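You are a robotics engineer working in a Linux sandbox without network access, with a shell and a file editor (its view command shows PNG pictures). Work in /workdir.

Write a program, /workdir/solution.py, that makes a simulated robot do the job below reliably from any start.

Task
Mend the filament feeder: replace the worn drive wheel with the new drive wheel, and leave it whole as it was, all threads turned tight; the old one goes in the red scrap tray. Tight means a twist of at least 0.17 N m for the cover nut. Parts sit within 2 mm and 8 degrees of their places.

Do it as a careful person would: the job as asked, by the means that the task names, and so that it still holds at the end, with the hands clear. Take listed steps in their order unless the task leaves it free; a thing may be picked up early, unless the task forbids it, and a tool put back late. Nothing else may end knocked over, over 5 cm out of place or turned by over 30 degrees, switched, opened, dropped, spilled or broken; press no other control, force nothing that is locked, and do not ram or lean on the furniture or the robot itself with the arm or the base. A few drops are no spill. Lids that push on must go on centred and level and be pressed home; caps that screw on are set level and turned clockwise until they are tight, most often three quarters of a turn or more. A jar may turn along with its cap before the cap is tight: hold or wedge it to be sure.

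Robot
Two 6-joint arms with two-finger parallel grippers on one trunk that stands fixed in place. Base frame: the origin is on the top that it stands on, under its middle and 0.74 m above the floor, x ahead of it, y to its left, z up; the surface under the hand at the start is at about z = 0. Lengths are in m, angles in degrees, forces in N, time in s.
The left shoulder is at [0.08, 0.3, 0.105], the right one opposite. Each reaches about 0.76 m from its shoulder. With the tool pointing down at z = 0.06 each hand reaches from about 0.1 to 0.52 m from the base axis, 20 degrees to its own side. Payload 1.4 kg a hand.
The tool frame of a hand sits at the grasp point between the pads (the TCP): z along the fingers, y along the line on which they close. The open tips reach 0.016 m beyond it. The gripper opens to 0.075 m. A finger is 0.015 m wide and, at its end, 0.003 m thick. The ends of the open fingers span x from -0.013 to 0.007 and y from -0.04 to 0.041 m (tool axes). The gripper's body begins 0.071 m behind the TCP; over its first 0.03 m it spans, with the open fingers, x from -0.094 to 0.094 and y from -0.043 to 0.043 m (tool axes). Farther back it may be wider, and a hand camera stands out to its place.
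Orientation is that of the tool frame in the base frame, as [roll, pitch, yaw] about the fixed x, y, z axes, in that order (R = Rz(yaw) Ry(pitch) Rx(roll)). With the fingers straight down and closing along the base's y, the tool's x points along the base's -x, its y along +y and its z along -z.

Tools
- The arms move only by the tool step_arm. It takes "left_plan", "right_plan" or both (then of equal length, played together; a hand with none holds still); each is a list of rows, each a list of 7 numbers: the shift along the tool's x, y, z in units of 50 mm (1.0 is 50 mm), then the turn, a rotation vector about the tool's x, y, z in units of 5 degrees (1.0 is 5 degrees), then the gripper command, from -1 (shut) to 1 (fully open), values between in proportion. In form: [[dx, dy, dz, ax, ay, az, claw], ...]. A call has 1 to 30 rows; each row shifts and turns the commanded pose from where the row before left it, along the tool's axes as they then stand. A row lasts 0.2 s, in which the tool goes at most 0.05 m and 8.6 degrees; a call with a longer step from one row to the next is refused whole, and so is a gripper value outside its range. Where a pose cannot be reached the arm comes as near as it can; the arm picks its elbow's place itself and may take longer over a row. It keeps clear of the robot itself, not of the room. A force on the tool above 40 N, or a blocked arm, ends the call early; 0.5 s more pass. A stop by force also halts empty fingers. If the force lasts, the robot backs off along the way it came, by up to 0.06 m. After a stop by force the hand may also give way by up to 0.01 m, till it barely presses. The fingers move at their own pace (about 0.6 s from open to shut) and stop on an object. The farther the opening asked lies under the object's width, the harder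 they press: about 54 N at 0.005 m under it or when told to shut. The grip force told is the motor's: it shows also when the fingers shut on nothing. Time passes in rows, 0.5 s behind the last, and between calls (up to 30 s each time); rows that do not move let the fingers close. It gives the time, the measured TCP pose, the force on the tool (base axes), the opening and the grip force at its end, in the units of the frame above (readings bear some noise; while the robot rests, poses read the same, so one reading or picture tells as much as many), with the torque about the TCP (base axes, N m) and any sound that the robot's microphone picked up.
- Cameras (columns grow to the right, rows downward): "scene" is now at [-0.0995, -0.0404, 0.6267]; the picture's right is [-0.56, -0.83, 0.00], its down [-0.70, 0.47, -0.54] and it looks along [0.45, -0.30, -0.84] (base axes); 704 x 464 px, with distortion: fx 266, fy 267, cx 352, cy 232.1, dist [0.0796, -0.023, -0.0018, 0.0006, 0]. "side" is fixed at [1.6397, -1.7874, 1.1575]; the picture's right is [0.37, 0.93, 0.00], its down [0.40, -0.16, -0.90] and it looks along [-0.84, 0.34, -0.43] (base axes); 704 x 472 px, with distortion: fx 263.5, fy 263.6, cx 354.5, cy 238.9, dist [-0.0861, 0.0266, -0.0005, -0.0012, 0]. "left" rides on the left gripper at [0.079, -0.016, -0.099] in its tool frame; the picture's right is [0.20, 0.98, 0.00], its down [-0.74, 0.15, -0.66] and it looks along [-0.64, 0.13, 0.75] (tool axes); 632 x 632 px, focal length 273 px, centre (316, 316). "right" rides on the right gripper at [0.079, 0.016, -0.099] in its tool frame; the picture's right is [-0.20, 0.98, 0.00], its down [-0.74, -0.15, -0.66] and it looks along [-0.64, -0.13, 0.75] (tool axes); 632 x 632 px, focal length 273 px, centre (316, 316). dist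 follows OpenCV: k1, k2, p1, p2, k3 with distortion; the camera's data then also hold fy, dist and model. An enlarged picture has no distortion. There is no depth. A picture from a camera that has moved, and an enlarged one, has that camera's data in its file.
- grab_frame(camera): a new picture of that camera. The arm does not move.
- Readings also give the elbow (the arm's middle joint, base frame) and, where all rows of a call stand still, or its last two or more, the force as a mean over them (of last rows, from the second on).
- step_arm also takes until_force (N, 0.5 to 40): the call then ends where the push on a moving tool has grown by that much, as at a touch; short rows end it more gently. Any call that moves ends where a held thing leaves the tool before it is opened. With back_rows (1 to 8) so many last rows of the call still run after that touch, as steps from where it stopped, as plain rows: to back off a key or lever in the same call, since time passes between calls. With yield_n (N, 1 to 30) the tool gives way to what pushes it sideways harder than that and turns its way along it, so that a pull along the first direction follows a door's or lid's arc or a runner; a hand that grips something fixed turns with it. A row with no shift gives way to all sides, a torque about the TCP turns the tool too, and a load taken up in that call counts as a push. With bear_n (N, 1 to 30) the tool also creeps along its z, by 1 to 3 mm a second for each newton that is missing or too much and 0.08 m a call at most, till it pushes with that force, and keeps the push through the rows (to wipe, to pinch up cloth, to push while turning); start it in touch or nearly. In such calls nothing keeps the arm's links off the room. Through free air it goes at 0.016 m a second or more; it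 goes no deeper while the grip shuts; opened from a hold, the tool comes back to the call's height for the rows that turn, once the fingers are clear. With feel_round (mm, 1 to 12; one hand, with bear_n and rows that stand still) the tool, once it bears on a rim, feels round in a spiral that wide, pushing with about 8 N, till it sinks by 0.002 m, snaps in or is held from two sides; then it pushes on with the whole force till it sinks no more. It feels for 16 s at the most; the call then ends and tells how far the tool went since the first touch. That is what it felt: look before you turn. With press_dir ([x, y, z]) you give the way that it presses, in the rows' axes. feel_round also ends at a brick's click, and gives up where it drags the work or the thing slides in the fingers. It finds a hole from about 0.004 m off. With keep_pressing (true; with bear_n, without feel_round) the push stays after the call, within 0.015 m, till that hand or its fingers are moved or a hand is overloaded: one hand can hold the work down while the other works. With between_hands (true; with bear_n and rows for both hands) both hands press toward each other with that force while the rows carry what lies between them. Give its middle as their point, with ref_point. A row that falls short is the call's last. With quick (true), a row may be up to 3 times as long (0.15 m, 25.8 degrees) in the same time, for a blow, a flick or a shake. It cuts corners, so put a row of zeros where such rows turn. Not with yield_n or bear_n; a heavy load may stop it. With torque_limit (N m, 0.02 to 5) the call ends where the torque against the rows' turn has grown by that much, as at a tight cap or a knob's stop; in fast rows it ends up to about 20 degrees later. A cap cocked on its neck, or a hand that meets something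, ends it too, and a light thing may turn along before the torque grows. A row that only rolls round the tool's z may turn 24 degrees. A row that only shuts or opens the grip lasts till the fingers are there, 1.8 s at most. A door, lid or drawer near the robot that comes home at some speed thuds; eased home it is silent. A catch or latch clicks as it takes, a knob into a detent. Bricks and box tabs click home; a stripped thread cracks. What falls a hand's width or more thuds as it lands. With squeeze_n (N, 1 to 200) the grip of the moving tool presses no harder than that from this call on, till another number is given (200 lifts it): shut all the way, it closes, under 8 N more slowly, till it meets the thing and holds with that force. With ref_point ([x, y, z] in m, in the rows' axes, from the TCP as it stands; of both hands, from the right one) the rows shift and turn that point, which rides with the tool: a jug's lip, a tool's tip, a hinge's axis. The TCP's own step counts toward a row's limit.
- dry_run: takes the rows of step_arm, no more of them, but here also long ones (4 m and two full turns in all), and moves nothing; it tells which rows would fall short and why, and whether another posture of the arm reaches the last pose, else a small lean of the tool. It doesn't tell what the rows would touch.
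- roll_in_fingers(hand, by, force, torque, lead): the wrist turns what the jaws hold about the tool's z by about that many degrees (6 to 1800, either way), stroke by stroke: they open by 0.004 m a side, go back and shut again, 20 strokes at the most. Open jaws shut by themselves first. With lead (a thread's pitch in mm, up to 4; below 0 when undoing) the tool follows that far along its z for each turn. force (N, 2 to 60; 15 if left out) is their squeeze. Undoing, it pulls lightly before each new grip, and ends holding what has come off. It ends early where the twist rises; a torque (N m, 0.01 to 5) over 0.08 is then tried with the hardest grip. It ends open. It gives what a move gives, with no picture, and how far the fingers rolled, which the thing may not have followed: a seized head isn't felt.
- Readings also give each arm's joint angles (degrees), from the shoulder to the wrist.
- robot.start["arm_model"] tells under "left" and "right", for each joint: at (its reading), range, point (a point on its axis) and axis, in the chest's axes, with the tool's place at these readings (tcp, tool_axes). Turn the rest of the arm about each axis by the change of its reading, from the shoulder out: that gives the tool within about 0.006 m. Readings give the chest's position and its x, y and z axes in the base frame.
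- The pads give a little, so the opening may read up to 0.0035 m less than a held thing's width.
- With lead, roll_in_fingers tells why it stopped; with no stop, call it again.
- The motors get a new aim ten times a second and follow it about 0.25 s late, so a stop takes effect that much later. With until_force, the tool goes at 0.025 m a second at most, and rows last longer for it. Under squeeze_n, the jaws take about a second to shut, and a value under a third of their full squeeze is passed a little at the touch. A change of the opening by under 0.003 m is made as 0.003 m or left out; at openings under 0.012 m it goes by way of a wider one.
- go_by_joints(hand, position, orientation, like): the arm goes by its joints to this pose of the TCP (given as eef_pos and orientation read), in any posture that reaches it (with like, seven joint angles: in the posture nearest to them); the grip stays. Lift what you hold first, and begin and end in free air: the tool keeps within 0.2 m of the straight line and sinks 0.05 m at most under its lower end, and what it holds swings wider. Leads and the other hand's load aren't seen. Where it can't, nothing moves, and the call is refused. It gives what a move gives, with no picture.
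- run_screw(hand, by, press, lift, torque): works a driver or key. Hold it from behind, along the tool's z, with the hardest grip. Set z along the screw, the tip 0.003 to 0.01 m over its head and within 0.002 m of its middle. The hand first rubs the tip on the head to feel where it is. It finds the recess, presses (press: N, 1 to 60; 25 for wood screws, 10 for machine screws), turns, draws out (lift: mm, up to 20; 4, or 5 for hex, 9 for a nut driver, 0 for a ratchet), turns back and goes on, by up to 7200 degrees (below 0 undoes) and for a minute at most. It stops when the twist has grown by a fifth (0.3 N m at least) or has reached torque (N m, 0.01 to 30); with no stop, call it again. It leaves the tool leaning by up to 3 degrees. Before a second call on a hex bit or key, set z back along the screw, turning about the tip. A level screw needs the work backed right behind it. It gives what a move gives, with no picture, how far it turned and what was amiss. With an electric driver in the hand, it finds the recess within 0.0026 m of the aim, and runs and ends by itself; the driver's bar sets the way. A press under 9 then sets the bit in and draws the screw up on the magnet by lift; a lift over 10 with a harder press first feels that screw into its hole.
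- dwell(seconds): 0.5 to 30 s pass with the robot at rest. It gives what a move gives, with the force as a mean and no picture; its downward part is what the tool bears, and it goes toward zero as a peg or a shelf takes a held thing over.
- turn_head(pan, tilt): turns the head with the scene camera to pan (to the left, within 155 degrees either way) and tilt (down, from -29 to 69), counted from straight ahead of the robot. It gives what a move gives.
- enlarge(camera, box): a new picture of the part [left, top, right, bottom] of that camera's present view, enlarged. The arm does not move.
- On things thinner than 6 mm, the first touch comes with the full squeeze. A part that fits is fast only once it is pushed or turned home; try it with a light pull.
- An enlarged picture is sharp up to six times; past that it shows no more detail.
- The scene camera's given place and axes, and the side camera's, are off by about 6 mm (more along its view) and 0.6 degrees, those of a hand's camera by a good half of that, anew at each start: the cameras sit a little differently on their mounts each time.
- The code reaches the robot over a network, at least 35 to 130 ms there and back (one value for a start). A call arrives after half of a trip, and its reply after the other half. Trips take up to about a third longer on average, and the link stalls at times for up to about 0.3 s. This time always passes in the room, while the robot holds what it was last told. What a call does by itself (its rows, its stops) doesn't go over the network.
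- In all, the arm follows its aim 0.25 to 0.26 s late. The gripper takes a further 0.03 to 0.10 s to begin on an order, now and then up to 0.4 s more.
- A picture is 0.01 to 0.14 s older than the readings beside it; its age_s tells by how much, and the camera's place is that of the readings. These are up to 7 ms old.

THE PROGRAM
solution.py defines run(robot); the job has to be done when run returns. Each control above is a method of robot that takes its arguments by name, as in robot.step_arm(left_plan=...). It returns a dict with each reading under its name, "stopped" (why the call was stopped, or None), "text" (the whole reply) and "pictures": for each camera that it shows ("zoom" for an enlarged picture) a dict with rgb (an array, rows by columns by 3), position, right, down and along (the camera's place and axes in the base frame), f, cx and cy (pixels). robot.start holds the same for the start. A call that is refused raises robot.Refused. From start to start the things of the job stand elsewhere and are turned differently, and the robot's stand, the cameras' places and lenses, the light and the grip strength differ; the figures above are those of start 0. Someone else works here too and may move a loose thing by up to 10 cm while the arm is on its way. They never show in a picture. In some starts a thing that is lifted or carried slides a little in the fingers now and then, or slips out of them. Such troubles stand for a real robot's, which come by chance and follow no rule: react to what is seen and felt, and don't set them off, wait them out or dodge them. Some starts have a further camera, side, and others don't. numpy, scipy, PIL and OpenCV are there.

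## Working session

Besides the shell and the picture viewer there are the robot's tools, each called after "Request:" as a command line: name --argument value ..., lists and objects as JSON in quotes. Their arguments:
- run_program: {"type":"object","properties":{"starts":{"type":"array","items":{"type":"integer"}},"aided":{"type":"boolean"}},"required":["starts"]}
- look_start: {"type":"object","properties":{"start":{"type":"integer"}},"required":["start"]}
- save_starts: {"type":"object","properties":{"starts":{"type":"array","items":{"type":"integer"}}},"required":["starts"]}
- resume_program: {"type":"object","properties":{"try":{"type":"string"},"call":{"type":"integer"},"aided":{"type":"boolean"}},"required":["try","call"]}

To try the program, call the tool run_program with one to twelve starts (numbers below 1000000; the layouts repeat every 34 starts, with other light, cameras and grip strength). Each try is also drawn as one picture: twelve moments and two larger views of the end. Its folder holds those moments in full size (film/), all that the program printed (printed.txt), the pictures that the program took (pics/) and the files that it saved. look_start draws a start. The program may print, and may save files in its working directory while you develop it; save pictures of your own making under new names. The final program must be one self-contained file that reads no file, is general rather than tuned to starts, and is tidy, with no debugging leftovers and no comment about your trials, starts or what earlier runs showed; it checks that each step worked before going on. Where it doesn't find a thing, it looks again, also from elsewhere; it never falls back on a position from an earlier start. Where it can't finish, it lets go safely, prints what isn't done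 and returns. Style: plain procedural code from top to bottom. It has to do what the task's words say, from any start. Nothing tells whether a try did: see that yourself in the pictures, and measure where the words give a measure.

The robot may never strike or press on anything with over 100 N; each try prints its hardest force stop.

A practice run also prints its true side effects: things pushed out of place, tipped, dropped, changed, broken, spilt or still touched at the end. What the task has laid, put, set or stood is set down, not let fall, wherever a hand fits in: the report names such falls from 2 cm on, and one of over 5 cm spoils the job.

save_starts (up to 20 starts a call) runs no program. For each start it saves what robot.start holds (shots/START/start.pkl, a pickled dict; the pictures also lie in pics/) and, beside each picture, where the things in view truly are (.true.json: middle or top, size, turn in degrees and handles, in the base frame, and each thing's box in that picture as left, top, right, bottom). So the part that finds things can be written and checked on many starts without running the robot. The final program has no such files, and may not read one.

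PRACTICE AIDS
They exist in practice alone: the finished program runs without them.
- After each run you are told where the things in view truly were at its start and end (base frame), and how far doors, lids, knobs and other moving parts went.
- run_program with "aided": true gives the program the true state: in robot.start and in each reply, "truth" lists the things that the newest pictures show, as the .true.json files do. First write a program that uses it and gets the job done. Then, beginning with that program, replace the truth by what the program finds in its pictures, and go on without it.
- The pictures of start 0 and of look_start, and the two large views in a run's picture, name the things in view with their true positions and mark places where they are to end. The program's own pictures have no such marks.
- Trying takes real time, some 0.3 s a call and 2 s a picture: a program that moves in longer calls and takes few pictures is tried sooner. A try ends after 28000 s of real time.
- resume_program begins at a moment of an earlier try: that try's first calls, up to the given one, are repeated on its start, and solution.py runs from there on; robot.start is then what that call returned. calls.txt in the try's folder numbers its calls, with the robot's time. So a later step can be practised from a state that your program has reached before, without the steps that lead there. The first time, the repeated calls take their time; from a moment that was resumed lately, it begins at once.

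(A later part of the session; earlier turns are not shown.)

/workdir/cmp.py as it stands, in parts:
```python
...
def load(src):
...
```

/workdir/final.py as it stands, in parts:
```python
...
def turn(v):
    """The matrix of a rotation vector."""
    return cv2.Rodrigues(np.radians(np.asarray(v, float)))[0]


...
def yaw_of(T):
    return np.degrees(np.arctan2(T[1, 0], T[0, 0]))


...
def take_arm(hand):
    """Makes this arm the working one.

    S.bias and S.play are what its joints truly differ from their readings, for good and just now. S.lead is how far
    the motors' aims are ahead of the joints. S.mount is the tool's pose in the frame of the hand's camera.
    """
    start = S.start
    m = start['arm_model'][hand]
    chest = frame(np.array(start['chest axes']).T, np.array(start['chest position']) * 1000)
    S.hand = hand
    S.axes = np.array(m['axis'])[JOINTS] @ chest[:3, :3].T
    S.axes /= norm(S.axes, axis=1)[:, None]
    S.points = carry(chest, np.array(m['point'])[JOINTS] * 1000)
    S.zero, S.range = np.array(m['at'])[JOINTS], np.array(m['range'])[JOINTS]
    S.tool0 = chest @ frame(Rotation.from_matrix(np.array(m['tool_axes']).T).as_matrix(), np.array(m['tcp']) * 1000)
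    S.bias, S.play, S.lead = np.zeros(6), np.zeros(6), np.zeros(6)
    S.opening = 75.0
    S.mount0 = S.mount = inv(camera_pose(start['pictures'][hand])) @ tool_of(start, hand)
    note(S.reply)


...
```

```bash
cd /workdir && sed -n 170,206p final.py; sed -n 792,842p final.py; sed -n 975,1030p final.py; sed -n 1386,1400p final.py; grep -n "^def pick_up" -A40 final.py; grep -n "^def likely_poses" -A40 final.py
```

```text
def make_part(name, kind, width, height, seat, entry, bite, colour, model, lobes=0, under=None):
    """A part's frame stands in the middle of its underside.

    It goes onto its pin at the height entry, and on the feeder the fingers reach down over it by bite. model is its
    outline from above, under that from below where the two differ. A sided part fits only one way up. Its state is
    'fitted' (on its pin, rise above its seat), 'loose' (at pose) or 'lost' (last known at pose). grasp is its pose in
    the tool's frame, and over turns it upside down.
    """
    body = slab(58, 22, 9, 0, 9) if kind == 'cover' else drum(width / 2 + .3, 0, height, n=16)
    return SimpleNamespace(name=name, kind=kind, width=width, height=height, seat=flat(*seat), entry=entry, bite=bite,
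                           colour=colour, model=model, lobes=lobes, under=under, body=body,
                           middle=np.array([0, 0, height / 2]), over=frame(turn([0, 180, 0]), (0, 0, height)),
                           sided=False, state='fitted', pose=None, grasp=None, rise=0.0, found_at=-np.inf)


def list_parts():
    nut = [(rim(3.35, 12), 'any'), (rim(12.08, 11.7, 18, .6), 'any'), (drum(12, 3, 12), None),
           (rim(12.18, .3, 18, .6), 'any')]
    knob = [(drum(15, 2, 12), None), (rim(17, 15, 8, 1.8), 'blue'), (drum(17, 6, 15), None),
            (rim(17, .6, 8, 1.8), 'blue')]
    cover = [(slab(58, 22.1, 9, 0, 9, 1), 'orange')]
    bearing = [(rim(6.45, 9), 'any'), (rim(11.28, 9), 'blue'), (drum(14.1, 0, 9, .6), 'any')]
    wheel = [(rim(4.35, 18), 'any'), (rim(15.05, 17.6), 'any'), (drum(15, 3, 18), None), (rim(15.05, .4), 'any')]
    socket = [(drum(8.4, 18, 18, n=6), 'any')] + wheel[1:]
    S.knob = make_part('feed knob', 'knob', 32, 16, (0, 0, 81), 91, 13, 'blue', knob, 8)
    S.nuts = [make_part('cover nut', 'nut', 24, 12, (x, 0, 79), 86.3, 9.5, 'any', nut, 18) for x in (-46, 46)]
    S.cover = make_part('cover', 'cover', 44, 9, (0, 0, 70), 91, 8.5, 'orange', cover)
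    S.bearing = make_part('bearing', 'bearing', 28, 9, (0, 0, 60), 91, 7.5, 'blue', bearing)
    S.worn = make_part('worn wheel', 'wheel', 30, 18, (0, 0, 42), 91, 8, 'any', wheel, 0, socket)
    S.new = make_part('new wheel', 'wheel', 30, 18, (0, 0, 42), 91, 7, 'brass', wheel, 0, socket)
    S.new.state = 'lost'
    S.new.sided = S.knob.sided = True
    S.parts = [S.knob, *S.nuts, S.cover, S.bearing, S.worn, S.new]


            calibrate()
        take_up_play(T, info['H'])


def see_part(p, part, guess, loose, hidden=None):
    """The part's pose near a guess, and the share of its outline that is seen there."""
    hidden = p['hidden'] if hidden is None else hidden
    guess, loose = p['view'] @ guess, np.array(loose, float)
    from_below = guess[:3, 2] @ carry(guess, part.middle) > 0
    over, model = (part.over, part.under or part.model) if from_below else (np.eye(4), part.model)
    lobes = 6 if from_below and part.kind == 'wheel' else part.lobes
    if part.kind != 'cover':
        loose[5] = 45 / lobes if lobes else .01
    best = guess @ over, dict(share=0, count=0)
    for phase in np.array([0, 1, -1, 2, -2]) * 72 / lobes if lobes else [0]:
        start = T = guess @ over @ flat(0, 0, 0, phase)
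        widest = int(3 * max(*loose[:3], loose[5] * (part.kind == 'cover')) * p['f'] / max(guess[2, 3], 50)) + 4
        for reach in (min(widest, 160), 24) if widest > 36 else (widest,):
            T = search(p, T, model, hidden, part.middle, loose, reach)
        T, info = fit(p, start, model, hidden, part.middle, loose, (5, 4, 3), T)
        if info['count'] > 25 and info['share'] > best[1]['share']:
            best = T, info
    T, info = best
    if lobes:
        # Of the turns that look alike, the one nearest to the guess is taken.
        T = T @ flat(0, 0, 0, 360 / lobes * round(yaw_of(inv(T) @ guess @ over) * lobes / 360))
    return inv(p['view']) @ T @ over, info['share']


def see_held():
    """Measures how the part sits in the fingers."""
    part = S.held
    p = snap(NEAR if part.kind == 'cover' else CLOSE)
    for loose, least in (((.8, .8, .8, 1.2, 1.2, 1), .8), ((3, 3, 3, 6, 6, 1), .6)):
        pose, share = see_part(p, part, pose_of(part), loose)
        if share > least:
            part.grasp = inv(hand_pose()) @ pose
            break


def fit_on_pin(p, part, foot, level):
    """The share of the part's outline that is seen on its pin near this level, and the level that fits best."""
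    hidden = p['hidden'].copy()
    for X in PINS:
        top = (level + part.height) * (part.kind == 'cover' or abs(X[:, 0].mean() - part.seat[0, 3]) < 1)
        if X[:, 2].max() > max(top, level):
            paint(hidden, p, carry(p['view'] @ S.feeder, np.maximum(X, (-99, -99, max(top, level)))), 4)
    pose, share = see_part(p, part, raised(foot, level), (.6, .6, 1.2, 1, 1, .5), hidden)
    return share, pose[2, 3] - foot[2, 3]


        costs += [25 * (np.abs(gap(T, failed)) < (30, 30, 60, 20, 20, 40)).all() for _, T in options]
    best = None, 1e9
    for k in np.argsort(costs):
        if costs[k] < best[1]:
            best = min(best, (options[k][1], costs[k] + strain(options[k][1])), key=lambda o: o[1])
    return best


def best_grasp(part, pose, bite, closings, span):
    """The best pose with the fingers closing along one of these lines, and its cost."""
    middle, X, options = carry(pose, part.middle), envelope(span), []
    floor = carry(pose, part.body)[:, 2].min() + part.height - bite
    for y, lean in itertools.product(np.vstack([closings, np.negative(closings)]), np.linspace(-LEAN, LEAN, 7)):
        x = np.cross((0, 0, 1), y) / np.hypot(*y[:2])
        T = frame(np.c_[x, y, np.cross(x, y)] @ turn([0, lean, 0]), middle)
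        skew = 180 - tilt_of(inv(T) @ pose)
        skew = skew if part.sided else min(skew, 180 - skew)
        back = (carry(T, X)[:, 2].min() - floor) / -T[2, 2]
        T = T @ frame(t=(0, 0, min(back, -12 if skew > 40 else bite - part.height / 2 - 16)))
        keeps_its_turn = skew <= 14 and part.kind in ('knob', 'cover')
        home = min(strain(S.feeder @ part.seat @ inv(pose) @ T), 20) if keeps_its_turn else 0
        options.append((skew / 2 + abs(lean) / 20 + home + 200 * (skew > 150), T))
    return best_of(options, span + 13, obstacles(part))


def grasp_for(part, pose, bite):
    """The hand's pose for taking a part, as near along its axis as there is room; the fingers reach over it by bite."""
    axis, across = pose[:3, 2], np.cross(pose[:3, 2], (0, 0, 1))
    if part.kind == 'cover':
        ways = [([pose[:3, 1]], part.width)]
    elif abs(axis[2]) > .99:
        ways = [([turn([0, 0, yaw_of(pose) + yaw])[:, 1] for yaw in range(0, 180, 10)], part.width)]
    else:
        ways = [([across / norm(across)], part.width)] + [([axis], part.height)] * int(abs(axis[2]) < .3)
    return min((best_grasp(part, pose, bite, *way) for way in ways), key=lambda g: g[1])[0]


def ways_to_lay(part, pose, step=10):
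    """Hand poses, with costs, that bring the held part to this pose or to one that looks the same.

    A part that hangs askew is brought as near upright as the hand's lean allows.
    """
    step = 180 if part.kind == 'cover' else 45 if part.kind == 'knob' else step
    middle, hinge = carry(part.grasp, part.middle), np.cross((0, 0, 1), part.grasp[:3, 2])
    left = max(0, skew_of(part) - (0 if by_its_faces(part) else LEAN))
    grasp = frame(turn(left * hinge / (norm(hinge) + 1e-9)), middle) @ frame(t=-middle) @ part.grasp
    lift = -carry(inv(grasp) @ part.grasp, part.body)[:, 2].min()
    return [((30 if step > 40 else 3) * (yaw > 0), pose @ flat(0, 0, lift, yaw) @ inv(grasp))
            for yaw in range(0, 360, step)]


def look_at(point, earlier=(), backs=(20, 60, 110, 160)):
    """Takes the hand's camera to where it sees this point, well away from its earlier places; gives its new place."""
    point, blocks, options = np.asarray(point, float), obstacles(), []
    for yaw, back in itertools.product(range(0, 360, 20), backs):
        T = upright((*point[:2], CRUISE + 6), yaw) @ frame(t=(back, 0, 0))
        travel(raised(hand_pose(), 25), pace=6)
        part.pose, part.state = pose, 'lost'
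        raise Trouble(f'the fingers missed the {part.name}')
    part.grasp[1, 3] -= carry(part.grasp, part.middle)[1]
    if part.grasp[2, 2] > 0 and not part.sided:
        part.grasp = part.grasp @ part.over
    S.held, S.shunned = part, []


def let_go():
    part, S.held = S.held, None
    part.pose = hand_pose() @ part.grasp
    if abs(S.force[2]) > 3:
        relax()
    grip(part.width + 13)
1465:def pick_up(part):
1466-    """Takes a loose part, after a last look at it from just above."""
1467-    expected = part.pose
1468-    goal, lift = grasp_for(part, expected, part.height - 1), np.ptp(carry(expected, part.body)[:, 2])
1469-    part.grasp = inv(goal) @ expected
1470-    S.opening = span_of(part) + 16
1471-    go_over(raised(goal, lift + 12))
1472-    pose = recognise(part, expected)
1473-    if pose is None and just_found(part):
1474-        pose = expected
1475-    if pose is None:
1476-        part.state = 'lost'
1477-        raise Trouble(f'the {part.name} is not where it was')
1478-    change, part.pose = pose @ inv(expected), pose
1479-    if tilt_of(frame(turn(turn_of(change) * (1, 1, 0)))) > 30 and part.sided:
1480-        raise Trouble(f'the {part.name} lies the other way round')
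1481-    goal = (change if part.kind == 'cover' else frame(t=carry(pose, part.middle) - carry(expected, part.middle))) @ goal
1482-    settle(raised(goal, lift + 5), ROUGH)
1483-    travel(goal, pace=5)
1484-    settle(goal, FAIR, tries=4)
1485-    close_on(part, GENTLE, pose)
1486-    travel(raised(hand_pose(), 20), pace=6)
1487-
1488-
1489-def fetch(part, skew=8):
1490-    """Gets the part to hang square in the fingers, right side up, unless it turns out to be on its pin."""
1491-    for _ in range(12):
1492-        if S.held is part:
1493-            if skew_of(part) < LEAN:
1494-                see_held()
1495-            if skew_of(part) < skew:
1496-                return
1497-            park(part)
1498-        elif part.state == 'lost':
1499-            find(part)
1500-        elif part.state == 'loose':
1501-            pick_up(part)
1502-        else:
1503-            return
1504-    raise Trouble(f'the {part.name} cannot be set upright')
1505-
1229:def likely_poses(p, part, farthest):
1230-    """Poses of the part, standing or on its side, on the feeder or the bench, that suit the picture; the best first."""
1231-    fields, eye = edge_fields(p), inv(p['view'])[:3, 3]
1232-    if S.leaflet is not None:
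1233-        page = carry(p['view'] @ S.leaflet @ EASEL, grid(range(-215, 216, 43), range(15, 316, 30), [0]))
1234-        if (page[:, 2] > 30).any():
1235-            paint(p['hidden'], p, page[page[:, 2] > 30], 0)
1236-    colour = cv2.blur(shade(p, part.colour).astype(np.float32) * (p['hidden'] == 0), (25, 25))
1237-    busy = cv2.blur(fields.max(0) * (p['hidden'] == 0), (61, 61)) + (part.kind == 'cover')
1238-    uv = np.argwhere(((colour > .12) & (busy > .08))[::3, ::3])[:, ::-1] * 3
1239-    if part.kind == 'cover':
1240-        turns = [turn([0, 0, yaw_of(part.pose) + yaw]) for yaw in range(-90, 90, 3)]
1241-    else:
1242-        turns = [np.eye(3)] + [turn([0, 0, yaw]) @ turn([0, 90, 0]) for yaw in range(0, 180, 15)]
1243-    found, hidden, bare = [], p['hidden'].copy(), (.4 + .6 * shade(p, 'bench')) * ramp(fields.max(0), .7, .3)
1244-    for floor in (80, 62, 44, 2):
1245-        if floor < 10:
1246-            paint(hidden, p, carry(p['view'] @ S.feeder, slab(58, 31, 8, 36, 42)), 3)
1247-        fields[:, hidden > 0] = .3
1248-        for R in turns:
1249-            spots = ground(p, uv, floor - ((part.body - part.middle) @ R.T)[:, 2].min())
1250-            spots = spots[(norm(spots - eye, axis=1) < farthest) & could_lie(part, spots)]
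1251-            score = contour_scores(p, fields, bare, part, R, spots)
1252-            found += [(score[k], frame(R, spots[k]) @ frame(t=-part.middle)) for k in np.argsort(-score)[:40]]
1253-    out = []
1254-    for score, pose in sorted(found, key=lambda f: -f[0]):
1255-        at = pixels(p, carry(p['view'] @ pose, part.middle))
1256-        if len(out) < 6 and all(norm(at - other) > 14 or abs(pose[2, 2] - T[2, 2]) > .5 for _, T, other in out):
1257-            out.append((score, pose, at))
1258-    return [pose for score, pose, _ in out if score > .4]
1259-
1260-
1261-def hide_screens(p, part, pose):
1262-    """Masks the things that stand between the camera and the part; gives the share of the part that is then hidden."""
1263-    for T, half in obstacles(part):
1264-        middle, eye = carry(T @ pose, part.middle), (T @ inv(p['view']))[:3, 3]
1265-        nearest, corners = np.clip(middle, -half, half), carry(p['view'] @ inv(T), grid(*zip(-half, half)))
1266-        if half.max() < 80 and corners[:, 2].min() > 20 and (eye - nearest) @ (middle - nearest) < 0:
1267-            paint(p['hidden'], p, corners, 2)
1268-    area = np.zeros_like(p['hidden'])
1269-    paint(area, p, carry(p['view'] @ pose, part.body), 0)
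```

```bash
cd /workdir && cp final.py final_048.py && grep -n "^def contour_scores" -A24 final.py && grep -n "^def yaw_of" -A4 final.py && python3 - <<'E'
s=open('final.py').read()
a="""    if part.kind == 'cover':
        turns = [turn([0, 0, yaw_of(part.pose) + yaw]) for yaw in range(-90, 90, 3)]
    else:
        turns = [np.eye(3)] + [turn([0, 0, yaw]) @ turn([0, 90, 0]) for yaw in range(0, 180, 15)]
"""
b="""    last_yaw = 0 if part.pose is None else yaw_of(part.pose)
    if part.kind == 'cover':
        turns = [turn([0, 0, last_yaw + yaw]) for yaw in range(-90, 90, 3)]
    else:
        turns = [turn([0, 0, last_yaw])] + [turn([0, 0, yaw]) @ turn([0, 90, 0]) for yaw in range(0, 180, 15)]
"""
assert s.count(a)==1
open('final.py','w').write(s.replace(a,b))
E
cp final.py solution.py && python3 -c "import solution" && echo ok
```

```text
1217:def contour_scores(p, fields, bare, part, R, spots):
1218-    """How well the contour of the part, turned by R, lies on edges at each spot, with bare bench round it."""
1219-    X, along = contour(part, R, inv(p['view'])[:3, 3] - spots)
1220-    a, b = (pixels(p, carry(p['view'], spots[:, None] + X + step)) for step in (0, along))
1221-    way = np.arctan2((b - a)[..., 1], (b - a)[..., 0])
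1222-    u, v = np.moveaxis(np.clip(np.rint(a).astype(int), 0, np.array(bare.shape[::-1]) - 1), -1, 0)
1223-    weights = np.cos(way - np.arange(4)[:, None, None] * np.pi / 4) ** 4 + .01
1224-    by_way = (fields[np.rint(way * 8 / np.pi).astype(int) % 8, v, u] * weights).sum(2) / weights.sum(2)
1225-    alone = sample(p, bare, spots[:, None] + 1.5 * X, .5).mean(1)
1226-    return (2 * by_way.min(0) + by_way.mean(0)) / 3 * (.8 + .3 * alone) - .03 * (R[2, 2] < .5)
1227-
1228-
1229-def likely_poses(p, part, farthest):
1230-    """Poses of the part, standing or on its side, on the feeder or the bench, that suit the picture; the best first."""
1231-    fields, eye = edge_fields(p), inv(p['view'])[:3, 3]
1232-    if S.leaflet is not None:
1233-        page = carry(p['view'] @ S.leaflet @ EASEL, grid(range(-215, 216, 43), range(15, 316, 30), [0]))
1234-        if (page[:, 2] > 30).any():
1235-            paint(p['hidden'], p, page[page[:, 2] > 30], 0)
1236-    colour = cv2.blur(shade(p, part.colour).astype(np.float32) * (p['hidden'] == 0), (25, 25))
1237-    busy = cv2.blur(fields.max(0) * (p['hidden'] == 0), (61, 61)) + (part.kind == 'cover')
1238-    uv = np.argwhere(((colour > .12) & (busy > .08))[::3, ::3])[:, ::-1] * 3
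1239-    if part.kind == 'cover':
1240-        turns = [turn([0, 0, yaw_of(part.pose) + yaw]) for yaw in range(-90, 90, 3)]
1241-    else:
78:def yaw_of(T):
79-    return np.degrees(np.arctan2(T[1, 0], T[0, 0]))
80-
81-
82-def tilt_of(T):
ok
```

```bash
cd /workdir && sed -n 1196,1216p final.py; grep -n "^def gap" -A5 final.py; grep -n "likely_poses" final.py
```

```text
    X, along = [ring + near, np.where((toward @ ring.T > 0)[..., None], ring - near, ring + near)], [along, along]
    if R[2, 2] < .5:
        side = np.cross(toward, (0, 0, part.width / 2)) / np.hypot(*toward.T[:2])[:, None]
        X += [way * side[:, None] + np.linspace(-.7 * half, .7 * half, 8) for way in (1, -1)]
        along += [np.tile(half / 9, (16, 1))]
    return np.concatenate(X, 1) @ R.T, np.vstack(along) @ R.T


def over_deck(points, margin):
    return (np.abs(carry(inv(S.feeder), points)[..., :2]) < (58 + margin, 31 + margin)).all(-1)


def could_lie(part, spots):
    """Whether the part's middle could rest at these places, within the hand's reach."""
    others = np.array([carry(pose_of(q), q.middle) for q in S.parts
                       if q is not part and q.state != 'lost' and 'cover' not in (q.kind, part.kind)] + [(0, 0, 0)])
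    z = spots[:, 2]
    rests = np.where(z > 42, over_deck(spots, 6) & (z < 110), ~over_deck(spots, -6) & (z > part.height / 2 - 9))
    return rests & (reach_of(spots) < 600) & (norm(spots[:, None] - others, axis=2).min(1) > 13)


73:def gap(T, goal):
74-    """The shift and the turn that lead from one pose to another."""
75-    return np.r_[goal[:3, 3] - T[:3, 3], turn_of(goal[:3, :3] @ T[:3, :3].T)]
76-
77-
78-def yaw_of(T):
1229:def likely_poses(p, part, farthest):
1311:        near = [T for T in likely_poses(snap(WHOLE), part, 480) if norm(carry(T, part.middle) - middle) < 30]
1323:        for pose in likely_poses(zoom_on('scene', middle[None], 230), part, 1200)[:2]:
1352:        for rank, guess in enumerate(likely_poses(snap(WHOLE), part, 480)):
```

```bash
cd /workdir && sed -n 1182,1196p final.py
```

```text
    level = [np.maximum(rise[k - 4] - 1.2 * rise[k] - .01, 0).astype(np.float32) for k in range(8)]
    return np.array([cv2.GaussianBlur(cv2.dilate(x / (x + .05), np.ones((4, 4))), (0, 0), .8) for x in level])


def contour(part, R, toward):
    """Points on the edges of the part, turned by R and seen from these directions, and the edge's way at each."""
    half, toward = np.array([0, 0, part.height / 2]), toward @ R
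    if part.kind == 'cover':
        ring = np.vstack([grid(range(-42, 43, 14), (-22, 22), [0]), grid((-58, 58), (-9, -3, 3, 9), [0])])
        along = np.where(np.abs(ring[:, :1]) > 50, (0, 1, 0), (1, 0, 0))
    else:
        ring = drum(part.width / 2, 0, 0, n=20)[:20]
        along = np.cross((0, 0, .05), ring)
    near = np.sign(toward[:, None, 2:]) * half
    X, along = [ring + near, np.where((toward @ ring.T > 0)[..., None], ring - near, ring + near)], [along, along]
```

Request:
run_program --starts '[239,245,247,248,249,250,251,252,253,254,255,256]'

```text
start 239: the program ran to its end; ended at 1427 s after 684 calls; force stops 0; side effects: none; picture: runs/049_start239/film.png
truly, at the start (base frame, m): new drive wheel middle [0.444, -0.439, 0.009], turned -134.0 degrees; feeder cover middle [0.353, -0.233, 0.074], turned -39.0 degrees; cover nut middle [0.317, -0.204, 0.085], turned -39.0 degrees; cover nut middle [0.388, -0.262, 0.085], turned -39.0 degrees; feed knob middle [0.353, -0.233, 0.089], turned -39.0 degrees; red scrap tray top [0.527, -0.343, 0.003], turned 7.0 degrees; red scrap tray middle [0.527, -0.343, 0.015], turned 7.0 degrees; masking tape middle [0.19, 0.387, 0.013], turned -39.0 degrees; leaflet middle [0.598, -0.048, 0.133], turned -37.0 degrees
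truly, at the end (base frame, m): feeder cover middle [0.352, -0.233, 0.074], turned -40.0 degrees; cover nut middle [0.317, -0.204, 0.085], turned 64.0 degrees; cover nut middle [0.388, -0.262, 0.085], turned 51.0 degrees; feed knob middle [0.353, -0.233, 0.089], turned -40.0 degrees; worn drive wheel middle [0.51, -0.346, 0.013], turned 5.0 degrees; red scrap tray top [0.527, -0.343, 0.003], turned 7.0 degrees; masking tape middle [0.19, 0.387, 0.013], turned -39.0 degrees; leaflet middle [0.598, -0.048, 0.133], turned -37.0 degrees; red scrap tray middle [0.527, -0.343, 0.015], turned 7.0 degrees
The feeder is mended and the worn wheel is in the scrap tray.

start 245: the program ran to its end; ended at 1542 s after 708 calls; force stops 0; side effects: none; picture: runs/049_start245/film.png
truly, at the start (base frame, m): new drive wheel middle [0.171, 0.21, 0.009], turned -132.0 degrees; feeder cover middle [0.296, 0.201, 0.074], turned -120.0 degrees; cover nut middle [0.319, 0.241, 0.085], turned -120.0 degrees; cover nut middle [0.273, 0.161, 0.085], turned -120.0 degrees; feed knob middle [0.296, 0.201, 0.089], turned -120.0 degrees; red scrap tray top [0.187, -0.015, 0.003], turned 53.0 degrees; notepad middle [0.362, -0.381, 0.004], turned -32.0 degrees; leaflet middle [0.565, 0.078, 0.133], turned -133.0 degrees; red scrap tray middle [0.187, -0.015, 0.015], turned 53.0 degrees
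truly, at the end (base frame, m): feeder cover middle [0.296, 0.201, 0.074], turned -120.0 degrees; cover nut middle [0.319, 0.241, 0.085], turned -147.0 degrees; cover nut middle [0.273, 0.161, 0.085], turned 130.0 degrees; feed knob middle [0.296, 0.201, 0.089], turned -120.0 degrees; worn drive wheel middle [0.188, -0.017, 0.013], turned 53.0 degrees; red scrap tray top [0.187, -0.015, 0.003], turned 53.0 degrees; notepad middle [0.362, -0.381, 0.004], turned -32.0 degrees; red scrap tray middle [0.187, -0.015, 0.015], turned 53.0 degrees; leaflet middle [0.565, 0.078, 0.133], turned -133.0 degrees
The feeder is mended and the worn wheel is in the scrap tray.

start 247: the program ran to its end; ended at 1495 s after 669 calls; force stops 0; side effects: none; picture: runs/049_start247/film.png
truly, at the start (base frame, m): new drive wheel middle [0.291, -0.315, 0.009], turned 41.0 degrees; feeder cover middle [0.301, -0.184, 0.074], turned -43.0 degrees; cover nut middle [0.268, -0.152, 0.085], turned -43.0 degrees; cover nut middle [0.335, -0.215, 0.085], turned -43.0 degrees; feed knob middle [0.301, -0.184, 0.089], turned -43.0 degrees; red scrap tray top [0.449, -0.418, 0.003], turned -138.0 degrees; red scrap tray middle [0.449, -0.418, 0.015], turned -138.0 degrees; leaflet middle [0.482, 0.014, 0.133], turned -30.0 degrees
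truly, at the end (base frame, m): feeder cover middle [0.302, -0.183, 0.074], turned -43.0 degrees; cover nut middle [0.268, -0.152, 0.085], turned 67.0 degrees; cover nut middle [0.335, -0.215, 0.085], turned -38.0 degrees; feed knob middle [0.301, -0.184, 0.089], turned -43.0 degrees; worn drive wheel middle [0.453, -0.42, 0.013], turned 42.0 degrees; red scrap tray top [0.449, -0.418, 0.003], turned -138.0 degrees; leaflet middle [0.482, 0.014, 0.133], turned -30.0 degrees; red scrap tray middle [0.449, -0.418, 0.015], turned -138.0 degrees; masking tape middle [0.181, 0.446, 0.013], turned -43.0 degrees
The feeder is mended and the worn wheel is in the scrap tray.

start 248: the program ran to its end; ended at 1565 s after 724 calls; force stops 0; side effects: none; picture: runs/049_start248/film.png
truly, at the start (base frame, m): new drive wheel middle [0.108, 0.088, 0.009], turned -159.0 degrees; feeder cover middle [0.298, 0.211, 0.074], turned -128.0 degrees; cover nut middle [0.326, 0.247, 0.085], turned -128.0 degrees; cover nut middle [0.27, 0.174, 0.085], turned -128.0 degrees; feed knob middle [0.298, 0.211, 0.089], turned -128.0 degrees; red scrap tray top [0.232, -0.018, 0.003], turned -124.0 degrees; notepad middle [0.288, -0.375, 0.004], turned -40.0 degrees; red scrap tray middle [0.232, -0.018, 0.015], turned -124.0 degrees; leaflet middle [0.546, 0.03, 0.133], turned -141.0 degrees
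truly, at the end (base frame, m): feeder cover middle [0.297, 0.211, 0.074], turned -128.0 degrees; cover nut middle [0.326, 0.247, 0.085], turned -90.0 degrees; cover nut middle [0.27, 0.174, 0.085], turned -37.0 degrees; feed knob middle [0.298, 0.211, 0.089], turned -127.0 degrees; worn drive wheel middle [0.235, -0.015, 0.013], turned 154.0 degrees; red scrap tray top [0.232, -0.018, 0.003], turned -124.0 degrees; notepad middle [0.288, -0.375, 0.004], turned -40.0 degrees; red scrap tray middle [0.232, -0.018, 0.015], turned -124.0 degrees; leaflet middle [0.546, 0.03, 0.133], turned -141.0 degrees
The feeder is mended and the worn wheel is in the scrap tray.

start 249: the program ran to its end; ended at 1481 s after 686 calls; force stops 0; side effects: none; picture: runs/049_start249/film.png
truly, at the start (base frame, m): new drive wheel middle [0.308, -0.352, 0.009], turned -110.0 degrees; feeder cover middle [0.337, -0.183, 0.074], turned -38.0 degrees; cover nut middle [0.3, -0.155, 0.085], turned -38.0 degrees; cover nut middle [0.373, -0.211, 0.085], turned -38.0 degrees; feed knob middle [0.337, -0.183, 0.089], turned -38.0 degrees; worn drive wheel middle [0.337, -0.183, 0.051], turned -38.0 degrees; red scrap tray top [0.525, -0.263, 0.003], turned -62.0 degrees; red scrap tray middle [0.525, -0.263, 0.015], turned -62.0 degrees; masking tape middle [0.153, 0.431, 0.013], turned -38.0 degrees; leaflet middle [0.588, 0.032, 0.133], turned -40.0 degrees
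truly, at the end (base frame, m): feeder cover middle [0.336, -0.183, 0.074], turned -38.0 degrees; cover nut middle [0.3, -0.155, 0.085], turned 60.0 degrees; cover nut middle [0.373, -0.211, 0.085], turned 65.0 degrees; feed knob middle [0.337, -0.183, 0.089], turned -37.0 degrees; worn drive wheel middle [0.525, -0.263, 0.013], turned -63.0 degrees; red scrap tray top [0.525, -0.263, 0.003], turned -62.0 degrees; masking tape middle [0.153, 0.431, 0.013], turned -38.0 degrees; leaflet middle [0.588, 0.032, 0.133], turned -40.0 degrees; red scrap tray middle [0.525, -0.263, 0.015], turned -62.0 degrees
Trying again, as the bearing is not where it was.
The feeder is mended and the worn wheel is in the scrap tray.

start 250: the program ran to its end; ended at 1522 s after 715 calls; force stops 0; side effects: none; picture: runs/049_start250/film.png
truly, at the start (base frame, m): new drive wheel middle [0.167, -0.193, 0.009], turned -29.0 degrees; feeder cover middle [0.278, -0.126, 0.074], turned -36.0 degrees; cover nut middle [0.241, -0.098, 0.085], turned -36.0 degrees; cover nut middle [0.316, -0.153, 0.085], turned -36.0 degrees; feed knob middle [0.278, -0.126, 0.089], turned -36.0 degrees; red scrap tray top [0.371, -0.311, 0.003], turned 176.0 degrees; red scrap tray middle [0.371, -0.311, 0.015], turned 176.0 degrees; leaflet middle [0.348, 0.029, 0.133], turned -27.0 degrees
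truly, at the end (base frame, m): feeder cover middle [0.278, -0.125, 0.074], turned -36.0 degrees; cover nut middle [0.241, -0.098, 0.085], turned 94.0 degrees; cover nut middle [0.316, -0.153, 0.085], turned 88.0 degrees; feed knob middle [0.278, -0.126, 0.089], turned -36.0 degrees; worn drive wheel middle [0.373, -0.313, 0.013], turned -3.0 degrees; red scrap tray top [0.371, -0.311, 0.003], turned 176.0 degrees; leaflet middle [0.348, 0.029, 0.133], turned -27.0 degrees; red scrap tray middle [0.371, -0.311, 0.015], turned 176.0 degrees; masking tape middle [0.08, 0.484, 0.013], turned -36.0 degrees
Trying again, as the worn wheel left the fingers.
The feeder is mended and the worn wheel is in the scrap tray.

start 251: the program ran to its end; ended at 1503 s after 692 calls; force stops 0; side effects: none; picture: runs/049_start251/film.png
truly, at the start (base frame, m): new drive wheel middle [0.204, 0.205, 0.009], turned 60.0 degrees; feeder cover middle [0.33, 0.242, 0.074], turned -122.0 degrees; cover nut middle [0.354, 0.281, 0.085], turned -122.0 degrees; cover nut middle [0.305, 0.203, 0.085], turned -122.0 degrees; feed knob middle [0.33, 0.242, 0.089], turned -122.0 degrees; red scrap tray top [0.304, 0.065, 0.003], turned -107.0 degrees; notepad middle [0.377, -0.342, 0.004], turned -34.0 degrees; red scrap tray middle [0.304, 0.065, 0.015], turned -107.0 degrees; leaflet middle [0.555, 0.067, 0.133], turned -121.0 degrees; pen pot middle [0.229, -0.626, 0.049], turned -122.0 degrees
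truly, at the end (base frame, m): feeder cover middle [0.329, 0.243, 0.074], turned -122.0 degrees; cover nut middle [0.354, 0.281, 0.085], turned 173.0 degrees; cover nut middle [0.305, 0.203, 0.085], turned -8.0 degrees; feed knob middle [0.33, 0.242, 0.089], turned -123.0 degrees; worn drive wheel middle [0.304, 0.065, 0.013], turned 72.0 degrees; red scrap tray top [0.304, 0.065, 0.003], turned -107.0 degrees; notepad middle [0.377, -0.342, 0.004], turned -34.0 degrees; pen pot middle [0.229, -0.626, 0.049], turned -122.0 degrees; red scrap tray middle [0.304, 0.065, 0.015], turned -107.0 degrees; leaflet middle [0.555, 0.067, 0.133], turned -121.0 degrees
The feeder is mended and the worn wheel is in the scrap tray.

start 252: the program ran to its end; ended at 1556 s after 713 calls; force stops 0; side effects: none; picture: runs/049_start252/film.png
truly, at the start (base frame, m): new drive wheel middle [0.21, 0.195, 0.009], turned 121.0 degrees; feeder cover middle [0.298, 0.182, 0.074], turned -122.0 degrees; cover nut middle [0.323, 0.221, 0.085], turned -122.0 degrees; cover nut middle [0.274, 0.143, 0.085], turned -122.0 degrees; feed knob middle [0.298, 0.182, 0.089], turned -122.0 degrees; red scrap tray top [0.273, -0.004, 0.003], turned -129.0 degrees; notepad middle [0.347, -0.402, 0.004], turned -34.0 degrees; leaflet middle [0.531, 0.008, 0.133], turned -125.0 degrees; red scrap tray middle [0.273, -0.004, 0.015], turned -129.0 degrees; pen pot middle [0.199, -0.687, 0.049], turned -122.0 degrees
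truly, at the end (base frame, m): feeder cover middle [0.299, 0.182, 0.074], turned -122.0 degrees; cover nut middle [0.323, 0.221, 0.085], turned -65.0 degrees; cover nut middle [0.274, 0.143, 0.085], turned 12.0 degrees; feed knob middle [0.298, 0.182, 0.089], turned -122.0 degrees; worn drive wheel middle [0.274, -0.001, 0.013], turned 54.0 degrees; red scrap tray top [0.273, -0.004, 0.003], turned -129.0 degrees; notepad middle [0.347, -0.402, 0.004], turned -34.0 degrees; leaflet middle [0.531, 0.008, 0.133], turned -125.0 degrees; red scrap tray middle [0.273, -0.004, 0.015], turned -129.0 degrees; pen pot middle [0.199, -0.687, 0.049], turned -122.0 degrees
Trying again, as the cover left the fingers.
The feeder is mended and the worn wheel is in the scrap tray.

start 253: the program ran to its end; ended at 1480 s after 664 calls; force stops 0; side effects: none; picture: runs/049_start253/film.png
truly, at the start (base frame, m): new drive wheel middle [0.2, 0.348, 0.009], turned 16.0 degrees; feeder cover middle [0.32, 0.213, 0.074], turned -130.0 degrees; cover nut middle [0.349, 0.248, 0.085], turned -130.0 degrees; cover nut middle [0.291, 0.177, 0.085], turned -130.0 degrees; feed knob middle [0.32, 0.213, 0.089], turned -130.0 degrees; red scrap tray top [0.198, 0.068, 0.003], turned -98.0 degrees; notepad middle [0.29, -0.372, 0.004], turned -42.0 degrees; leaflet middle [0.62, 0.098, 0.133], turned -116.0 degrees; red scrap tray middle [0.198, 0.068, 0.015], turned -98.0 degrees
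truly, at the end (base frame, m): feeder cover middle [0.32, 0.213, 0.074], turned -130.0 degrees; cover nut middle [0.349, 0.248, 0.085], turned -13.0 degrees; cover nut middle [0.291, 0.177, 0.085], turned 18.0 degrees; feed knob middle [0.32, 0.213, 0.089], turned -130.0 degrees; worn drive wheel middle [0.2, 0.066, 0.013], turned 81.0 degrees; red scrap tray top [0.198, 0.068, 0.003], turned -98.0 degrees; notepad middle [0.29, -0.372, 0.004], turned -42.0 degrees; red scrap tray middle [0.198, 0.068, 0.015], turned -98.0 degrees; leaflet middle [0.62, 0.098, 0.133], turned -116.0 degrees
Trying again, as the worn wheel left the fingers.
The feeder is mended and the worn wheel is in the scrap tray.

start 254: the program ran to its end; ended at 1592 s after 726 calls; force stops 0; side effects: none; picture: runs/049_start254/film.png
truly, at the start (base frame, m): new drive wheel middle [0.302, -0.331, 0.009], turned -23.0 degrees; feeder cover middle [0.313, -0.225, 0.074], turned -51.0 degrees; cover nut middle [0.284, -0.189, 0.085], turned -51.0 degrees; cover nut middle [0.342, -0.261, 0.085], turned -51.0 degrees; feed knob middle [0.313, -0.225, 0.089], turned -51.0 degrees; red scrap tray top [0.495, -0.311, 0.003], turned -40.0 degrees; red scrap tray middle [0.495, -0.311, 0.015], turned -40.0 degrees; masking tape middle [0.277, 0.415, 0.013], turned -51.0 degrees; leaflet middle [0.522, -0.019, 0.133], turned -46.0 degrees
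truly, at the end (base frame, m): feeder cover middle [0.313, -0.225, 0.074], turned -51.0 degrees; cover nut middle [0.284, -0.189, 0.085], turned 89.0 degrees; cover nut middle [0.342, -0.261, 0.085], turned 16.0 degrees; feed knob middle [0.313, -0.225, 0.089], turned -52.0 degrees; worn drive wheel middle [0.498, -0.315, 0.013], turned -39.0 degrees; red scrap tray top [0.495, -0.311, 0.003], turned -40.0 degrees; masking tape middle [0.277, 0.415, 0.013], turned -51.0 degrees; leaflet middle [0.522, -0.019, 0.133], turned -46.0 degrees; red scrap tray middle [0.495, -0.311, 0.015], turned -40.0 degrees
Trying again, as the cover left the fingers.
Trying again, as the feed knob is not where it was.
The feeder is mended and the worn wheel is in the scrap tray.

start 255: the program ran to its end; ended at 1540 s after 672 calls; force stops 0; side effects: none; picture: runs/049_start255/film.png
truly, at the start (base frame, m): new drive wheel middle [0.342, -0.368, 0.009], turned -70.0 degrees; feeder cover middle [0.304, -0.242, 0.074], turned -51.0 degrees; cover nut middle [0.275, -0.206, 0.085], turned -51.0 degrees; cover nut middle [0.333, -0.278, 0.085], turned -51.0 degrees; feed knob middle [0.304, -0.242, 0.089], turned -51.0 degrees; red scrap tray top [0.481, -0.425, 0.003], turned -66.0 degrees; red scrap tray middle [0.481, -0.425, 0.015], turned -66.0 degrees; masking tape middle [0.267, 0.398, 0.013], turned -51.0 degrees; leaflet middle [0.537, -0.037, 0.133], turned -53.0 degrees
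truly, at the end (base frame, m): feeder cover middle [0.303, -0.242, 0.074], turned -52.0 degrees; cover nut middle [0.275, -0.206, 0.085], turned 97.0 degrees; cover nut middle [0.333, -0.278, 0.085], turned -25.0 degrees; feed knob middle [0.304, -0.242, 0.089], turned -51.0 degrees; worn drive wheel middle [0.48, -0.424, 0.013], turned -66.0 degrees; red scrap tray top [0.481, -0.425, 0.003], turned -66.0 degrees; masking tape middle [0.267, 0.398, 0.013], turned -51.0 degrees; red scrap tray middle [0.481, -0.425, 0.015], turned -66.0 degrees; leaflet middle [0.537, -0.037, 0.133], turned -53.0 degrees
The feeder is mended and the worn wheel is in the scrap tray.

start 256: the program ran to its end; ended at 1452 s after 684 calls; force stops 0; side effects: none; picture: runs/049_start256/film.png
truly, at the start (base frame, m): new drive wheel middle [0.287, -0.148, 0.009], turned -36.0 degrees; feeder cover middle [0.337, -0.239, 0.074], turned -48.0 degrees; cover nut middle [0.306, -0.205, 0.085], turned -48.0 degrees; cover nut middle [0.368, -0.273, 0.085], turned -48.0 degrees; feed knob middle [0.337, -0.239, 0.089], turned -48.0 degrees; red scrap tray top [0.295, -0.403, 0.003], turned -115.0 degrees; masking tape middle [0.265, 0.398, 0.013], turned -48.0 degrees; red scrap tray middle [0.295, -0.403, 0.015], turned -115.0 degrees; leaflet middle [0.517, -0.031, 0.133], turned -59.0 degrees
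truly, at the end (base frame, m): new drive wheel middle [0.337, -0.239, 0.051], turned 135.0 degrees; feeder cover middle [0.337, -0.24, 0.074], turned -48.0 degrees; cover nut middle [0.306, -0.205, 0.085], turned 54.0 degrees; cover nut middle [0.368, -0.273, 0.085], turned 77.0 degrees; feed knob middle [0.337, -0.239, 0.089], turned -48.0 degrees; worn drive wheel middle [0.295, -0.405, 0.013], turned 66.0 degrees; red scrap tray top [0.295, -0.403, 0.003], turned -115.0 degrees; masking tape middle [0.265, 0.398, 0.013], turned -48.0 degrees; red scrap tray middle [0.295, -0.403, 0.015], turned -115.0 degrees; leaflet middle [0.517, -0.031, 0.133], turned -59.0 degrees
The feeder is mended and the worn wheel is in the scrap tray.
```

```bash
cd /workdir && cat > /tmp/m.py <<'E'
import glob,json,sys,numpy as np,cv2
F={239:(.353,-.233),245:(.296,.201),247:(.301,-.184),248:(.298,.211),249:(.337,-.183),250:(.278,-.126),251:(.33,.242),252:(.298,.182),253:(.32,.213),254:(.313,-.225),255:(.304,-.242),256:(.337,-.239)}
N=108
def crop(f,c,r=.05,N=N):
    j=json.load(open(f[:-4]+'.json')); d=np.array(c)-j['position']; z=d@j['along']
    if z<=0: return None
    u=j['cx']+j['f']*(d@j['right'])/z; v=j['cy']+j['f']*(d@j['down'])/z; s=j['f']*r/z
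    im=cv2.imread(f)
    if not(0<u<im.shape[1] and 0<v<im.shape[0]) or z>.3: return None
    k=N/2/s
    return cv2.warpAffine(im,np.array([[k,0,N/2-k*u],[0,k,N/2-k*v]]),(N,N),flags=cv2.INTER_AREA)
cols=[]
for s,c in F.items():
    fs=sorted(glob.glob(f'runs/049_start{s}/pics/*_zoom.png'))
    best=[]
    for f in fs[len(fs)//3:]:
        im=crop(f,(*c,.055),.016)
        if im is None: continue
        h=cv2.cvtColor(im,cv2.COLOR_BGR2HSV)
        best.append((((h[...,0]>18)&(h[...,0]<32)&(h[...,1]>100)).mean(),f))
    k=max(i for i,(v,f) in enumerate(best) if v>.2)
    a=crop(best[k][1],(*c,.06),.032); cv2.putText(a,f'{s}',(2,14),0,.5,(255,255,255),1)
    m=crop(best[k+2][1],(*c,.06),.032)
    last=[f for f in fs[-6:-1] if crop(f,(*c,.09)) is not None][-2]
    cols.append(np.vstack([a,m,crop(last,(*c,.07),.065)]))
top=np.hstack(cols)
cv2.imwrite('/tmp/m.png',top)
for s in (250,253):
    fs=sorted(glob.glob(f'runs/049_start{s}/pics/*_zoom.png'))
    fs=[f for f in fs if 300<int(f[-12:-9])<420][:36]
    ims=[cv2.resize(cv2.imread(f),(N,N),interpolation=cv2.INTER_AREA) for f in fs]
    for im,f in zip(ims,fs): cv2.putText(im,f[-12:-9],(2,14),0,.45,(255,255,255),1)
    ims+=[ims[0]*0]*(36-len(ims))
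    cv2.imwrite(f'/tmp/w{s}.png',np.vstack([np.hstack(ims[i:i+12]) for i in (0,12,24)]))
cv2.imwrite('/tmp/m2.png',np.vstack([cv2.imread(f'/tmp/w{s}.png') for s in (250,253)]))
E
python3 /tmp/m.py; cmp final.py solution.py && cmp solution.py runs/049_start250/solution.py && echo same
```

```text
same
```

View /tmp/m.png

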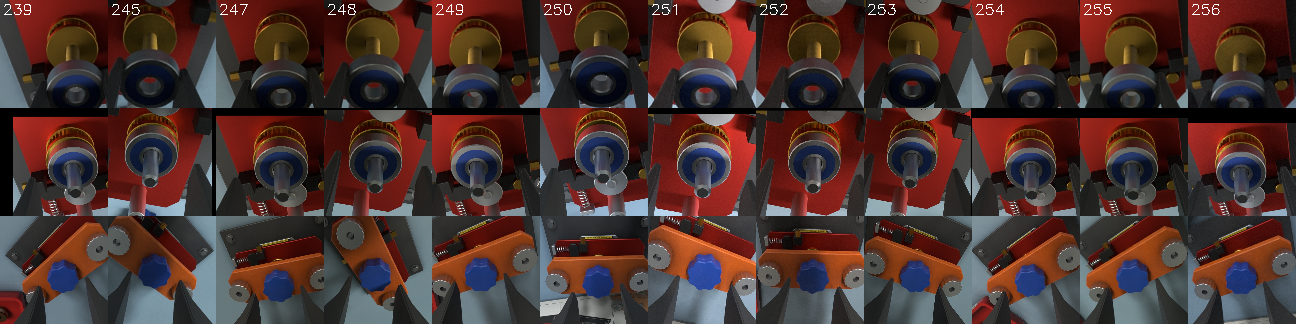

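View /tmp/m2.png

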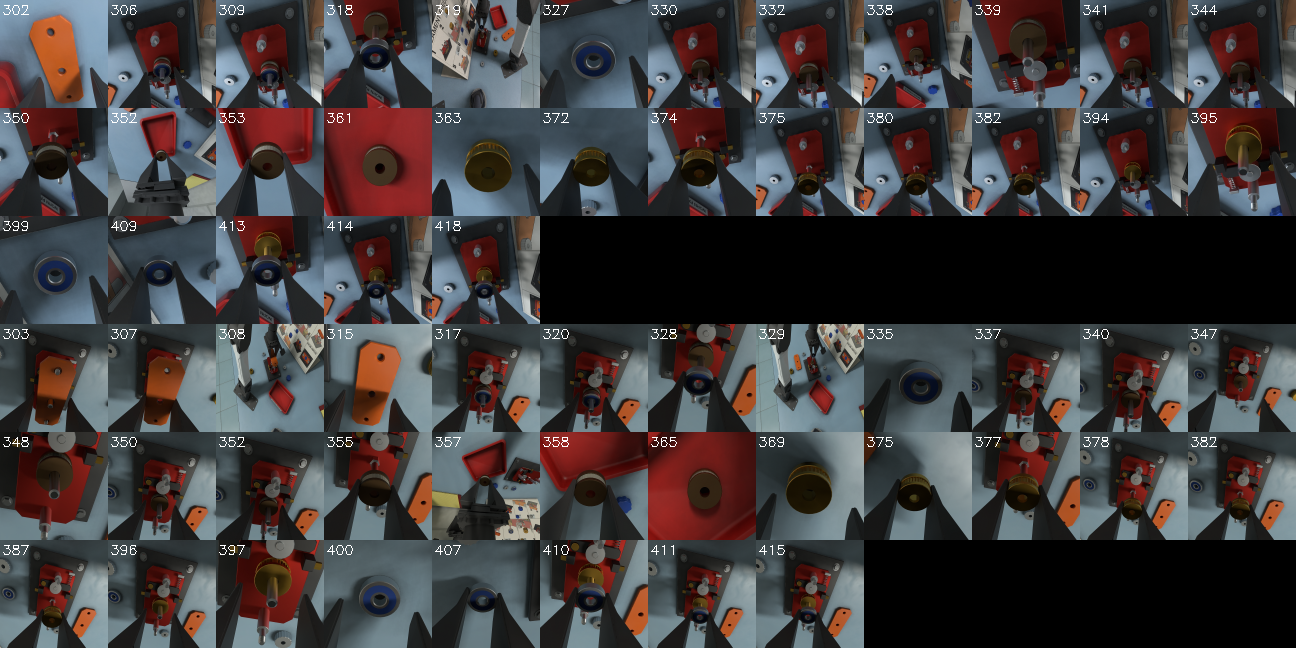

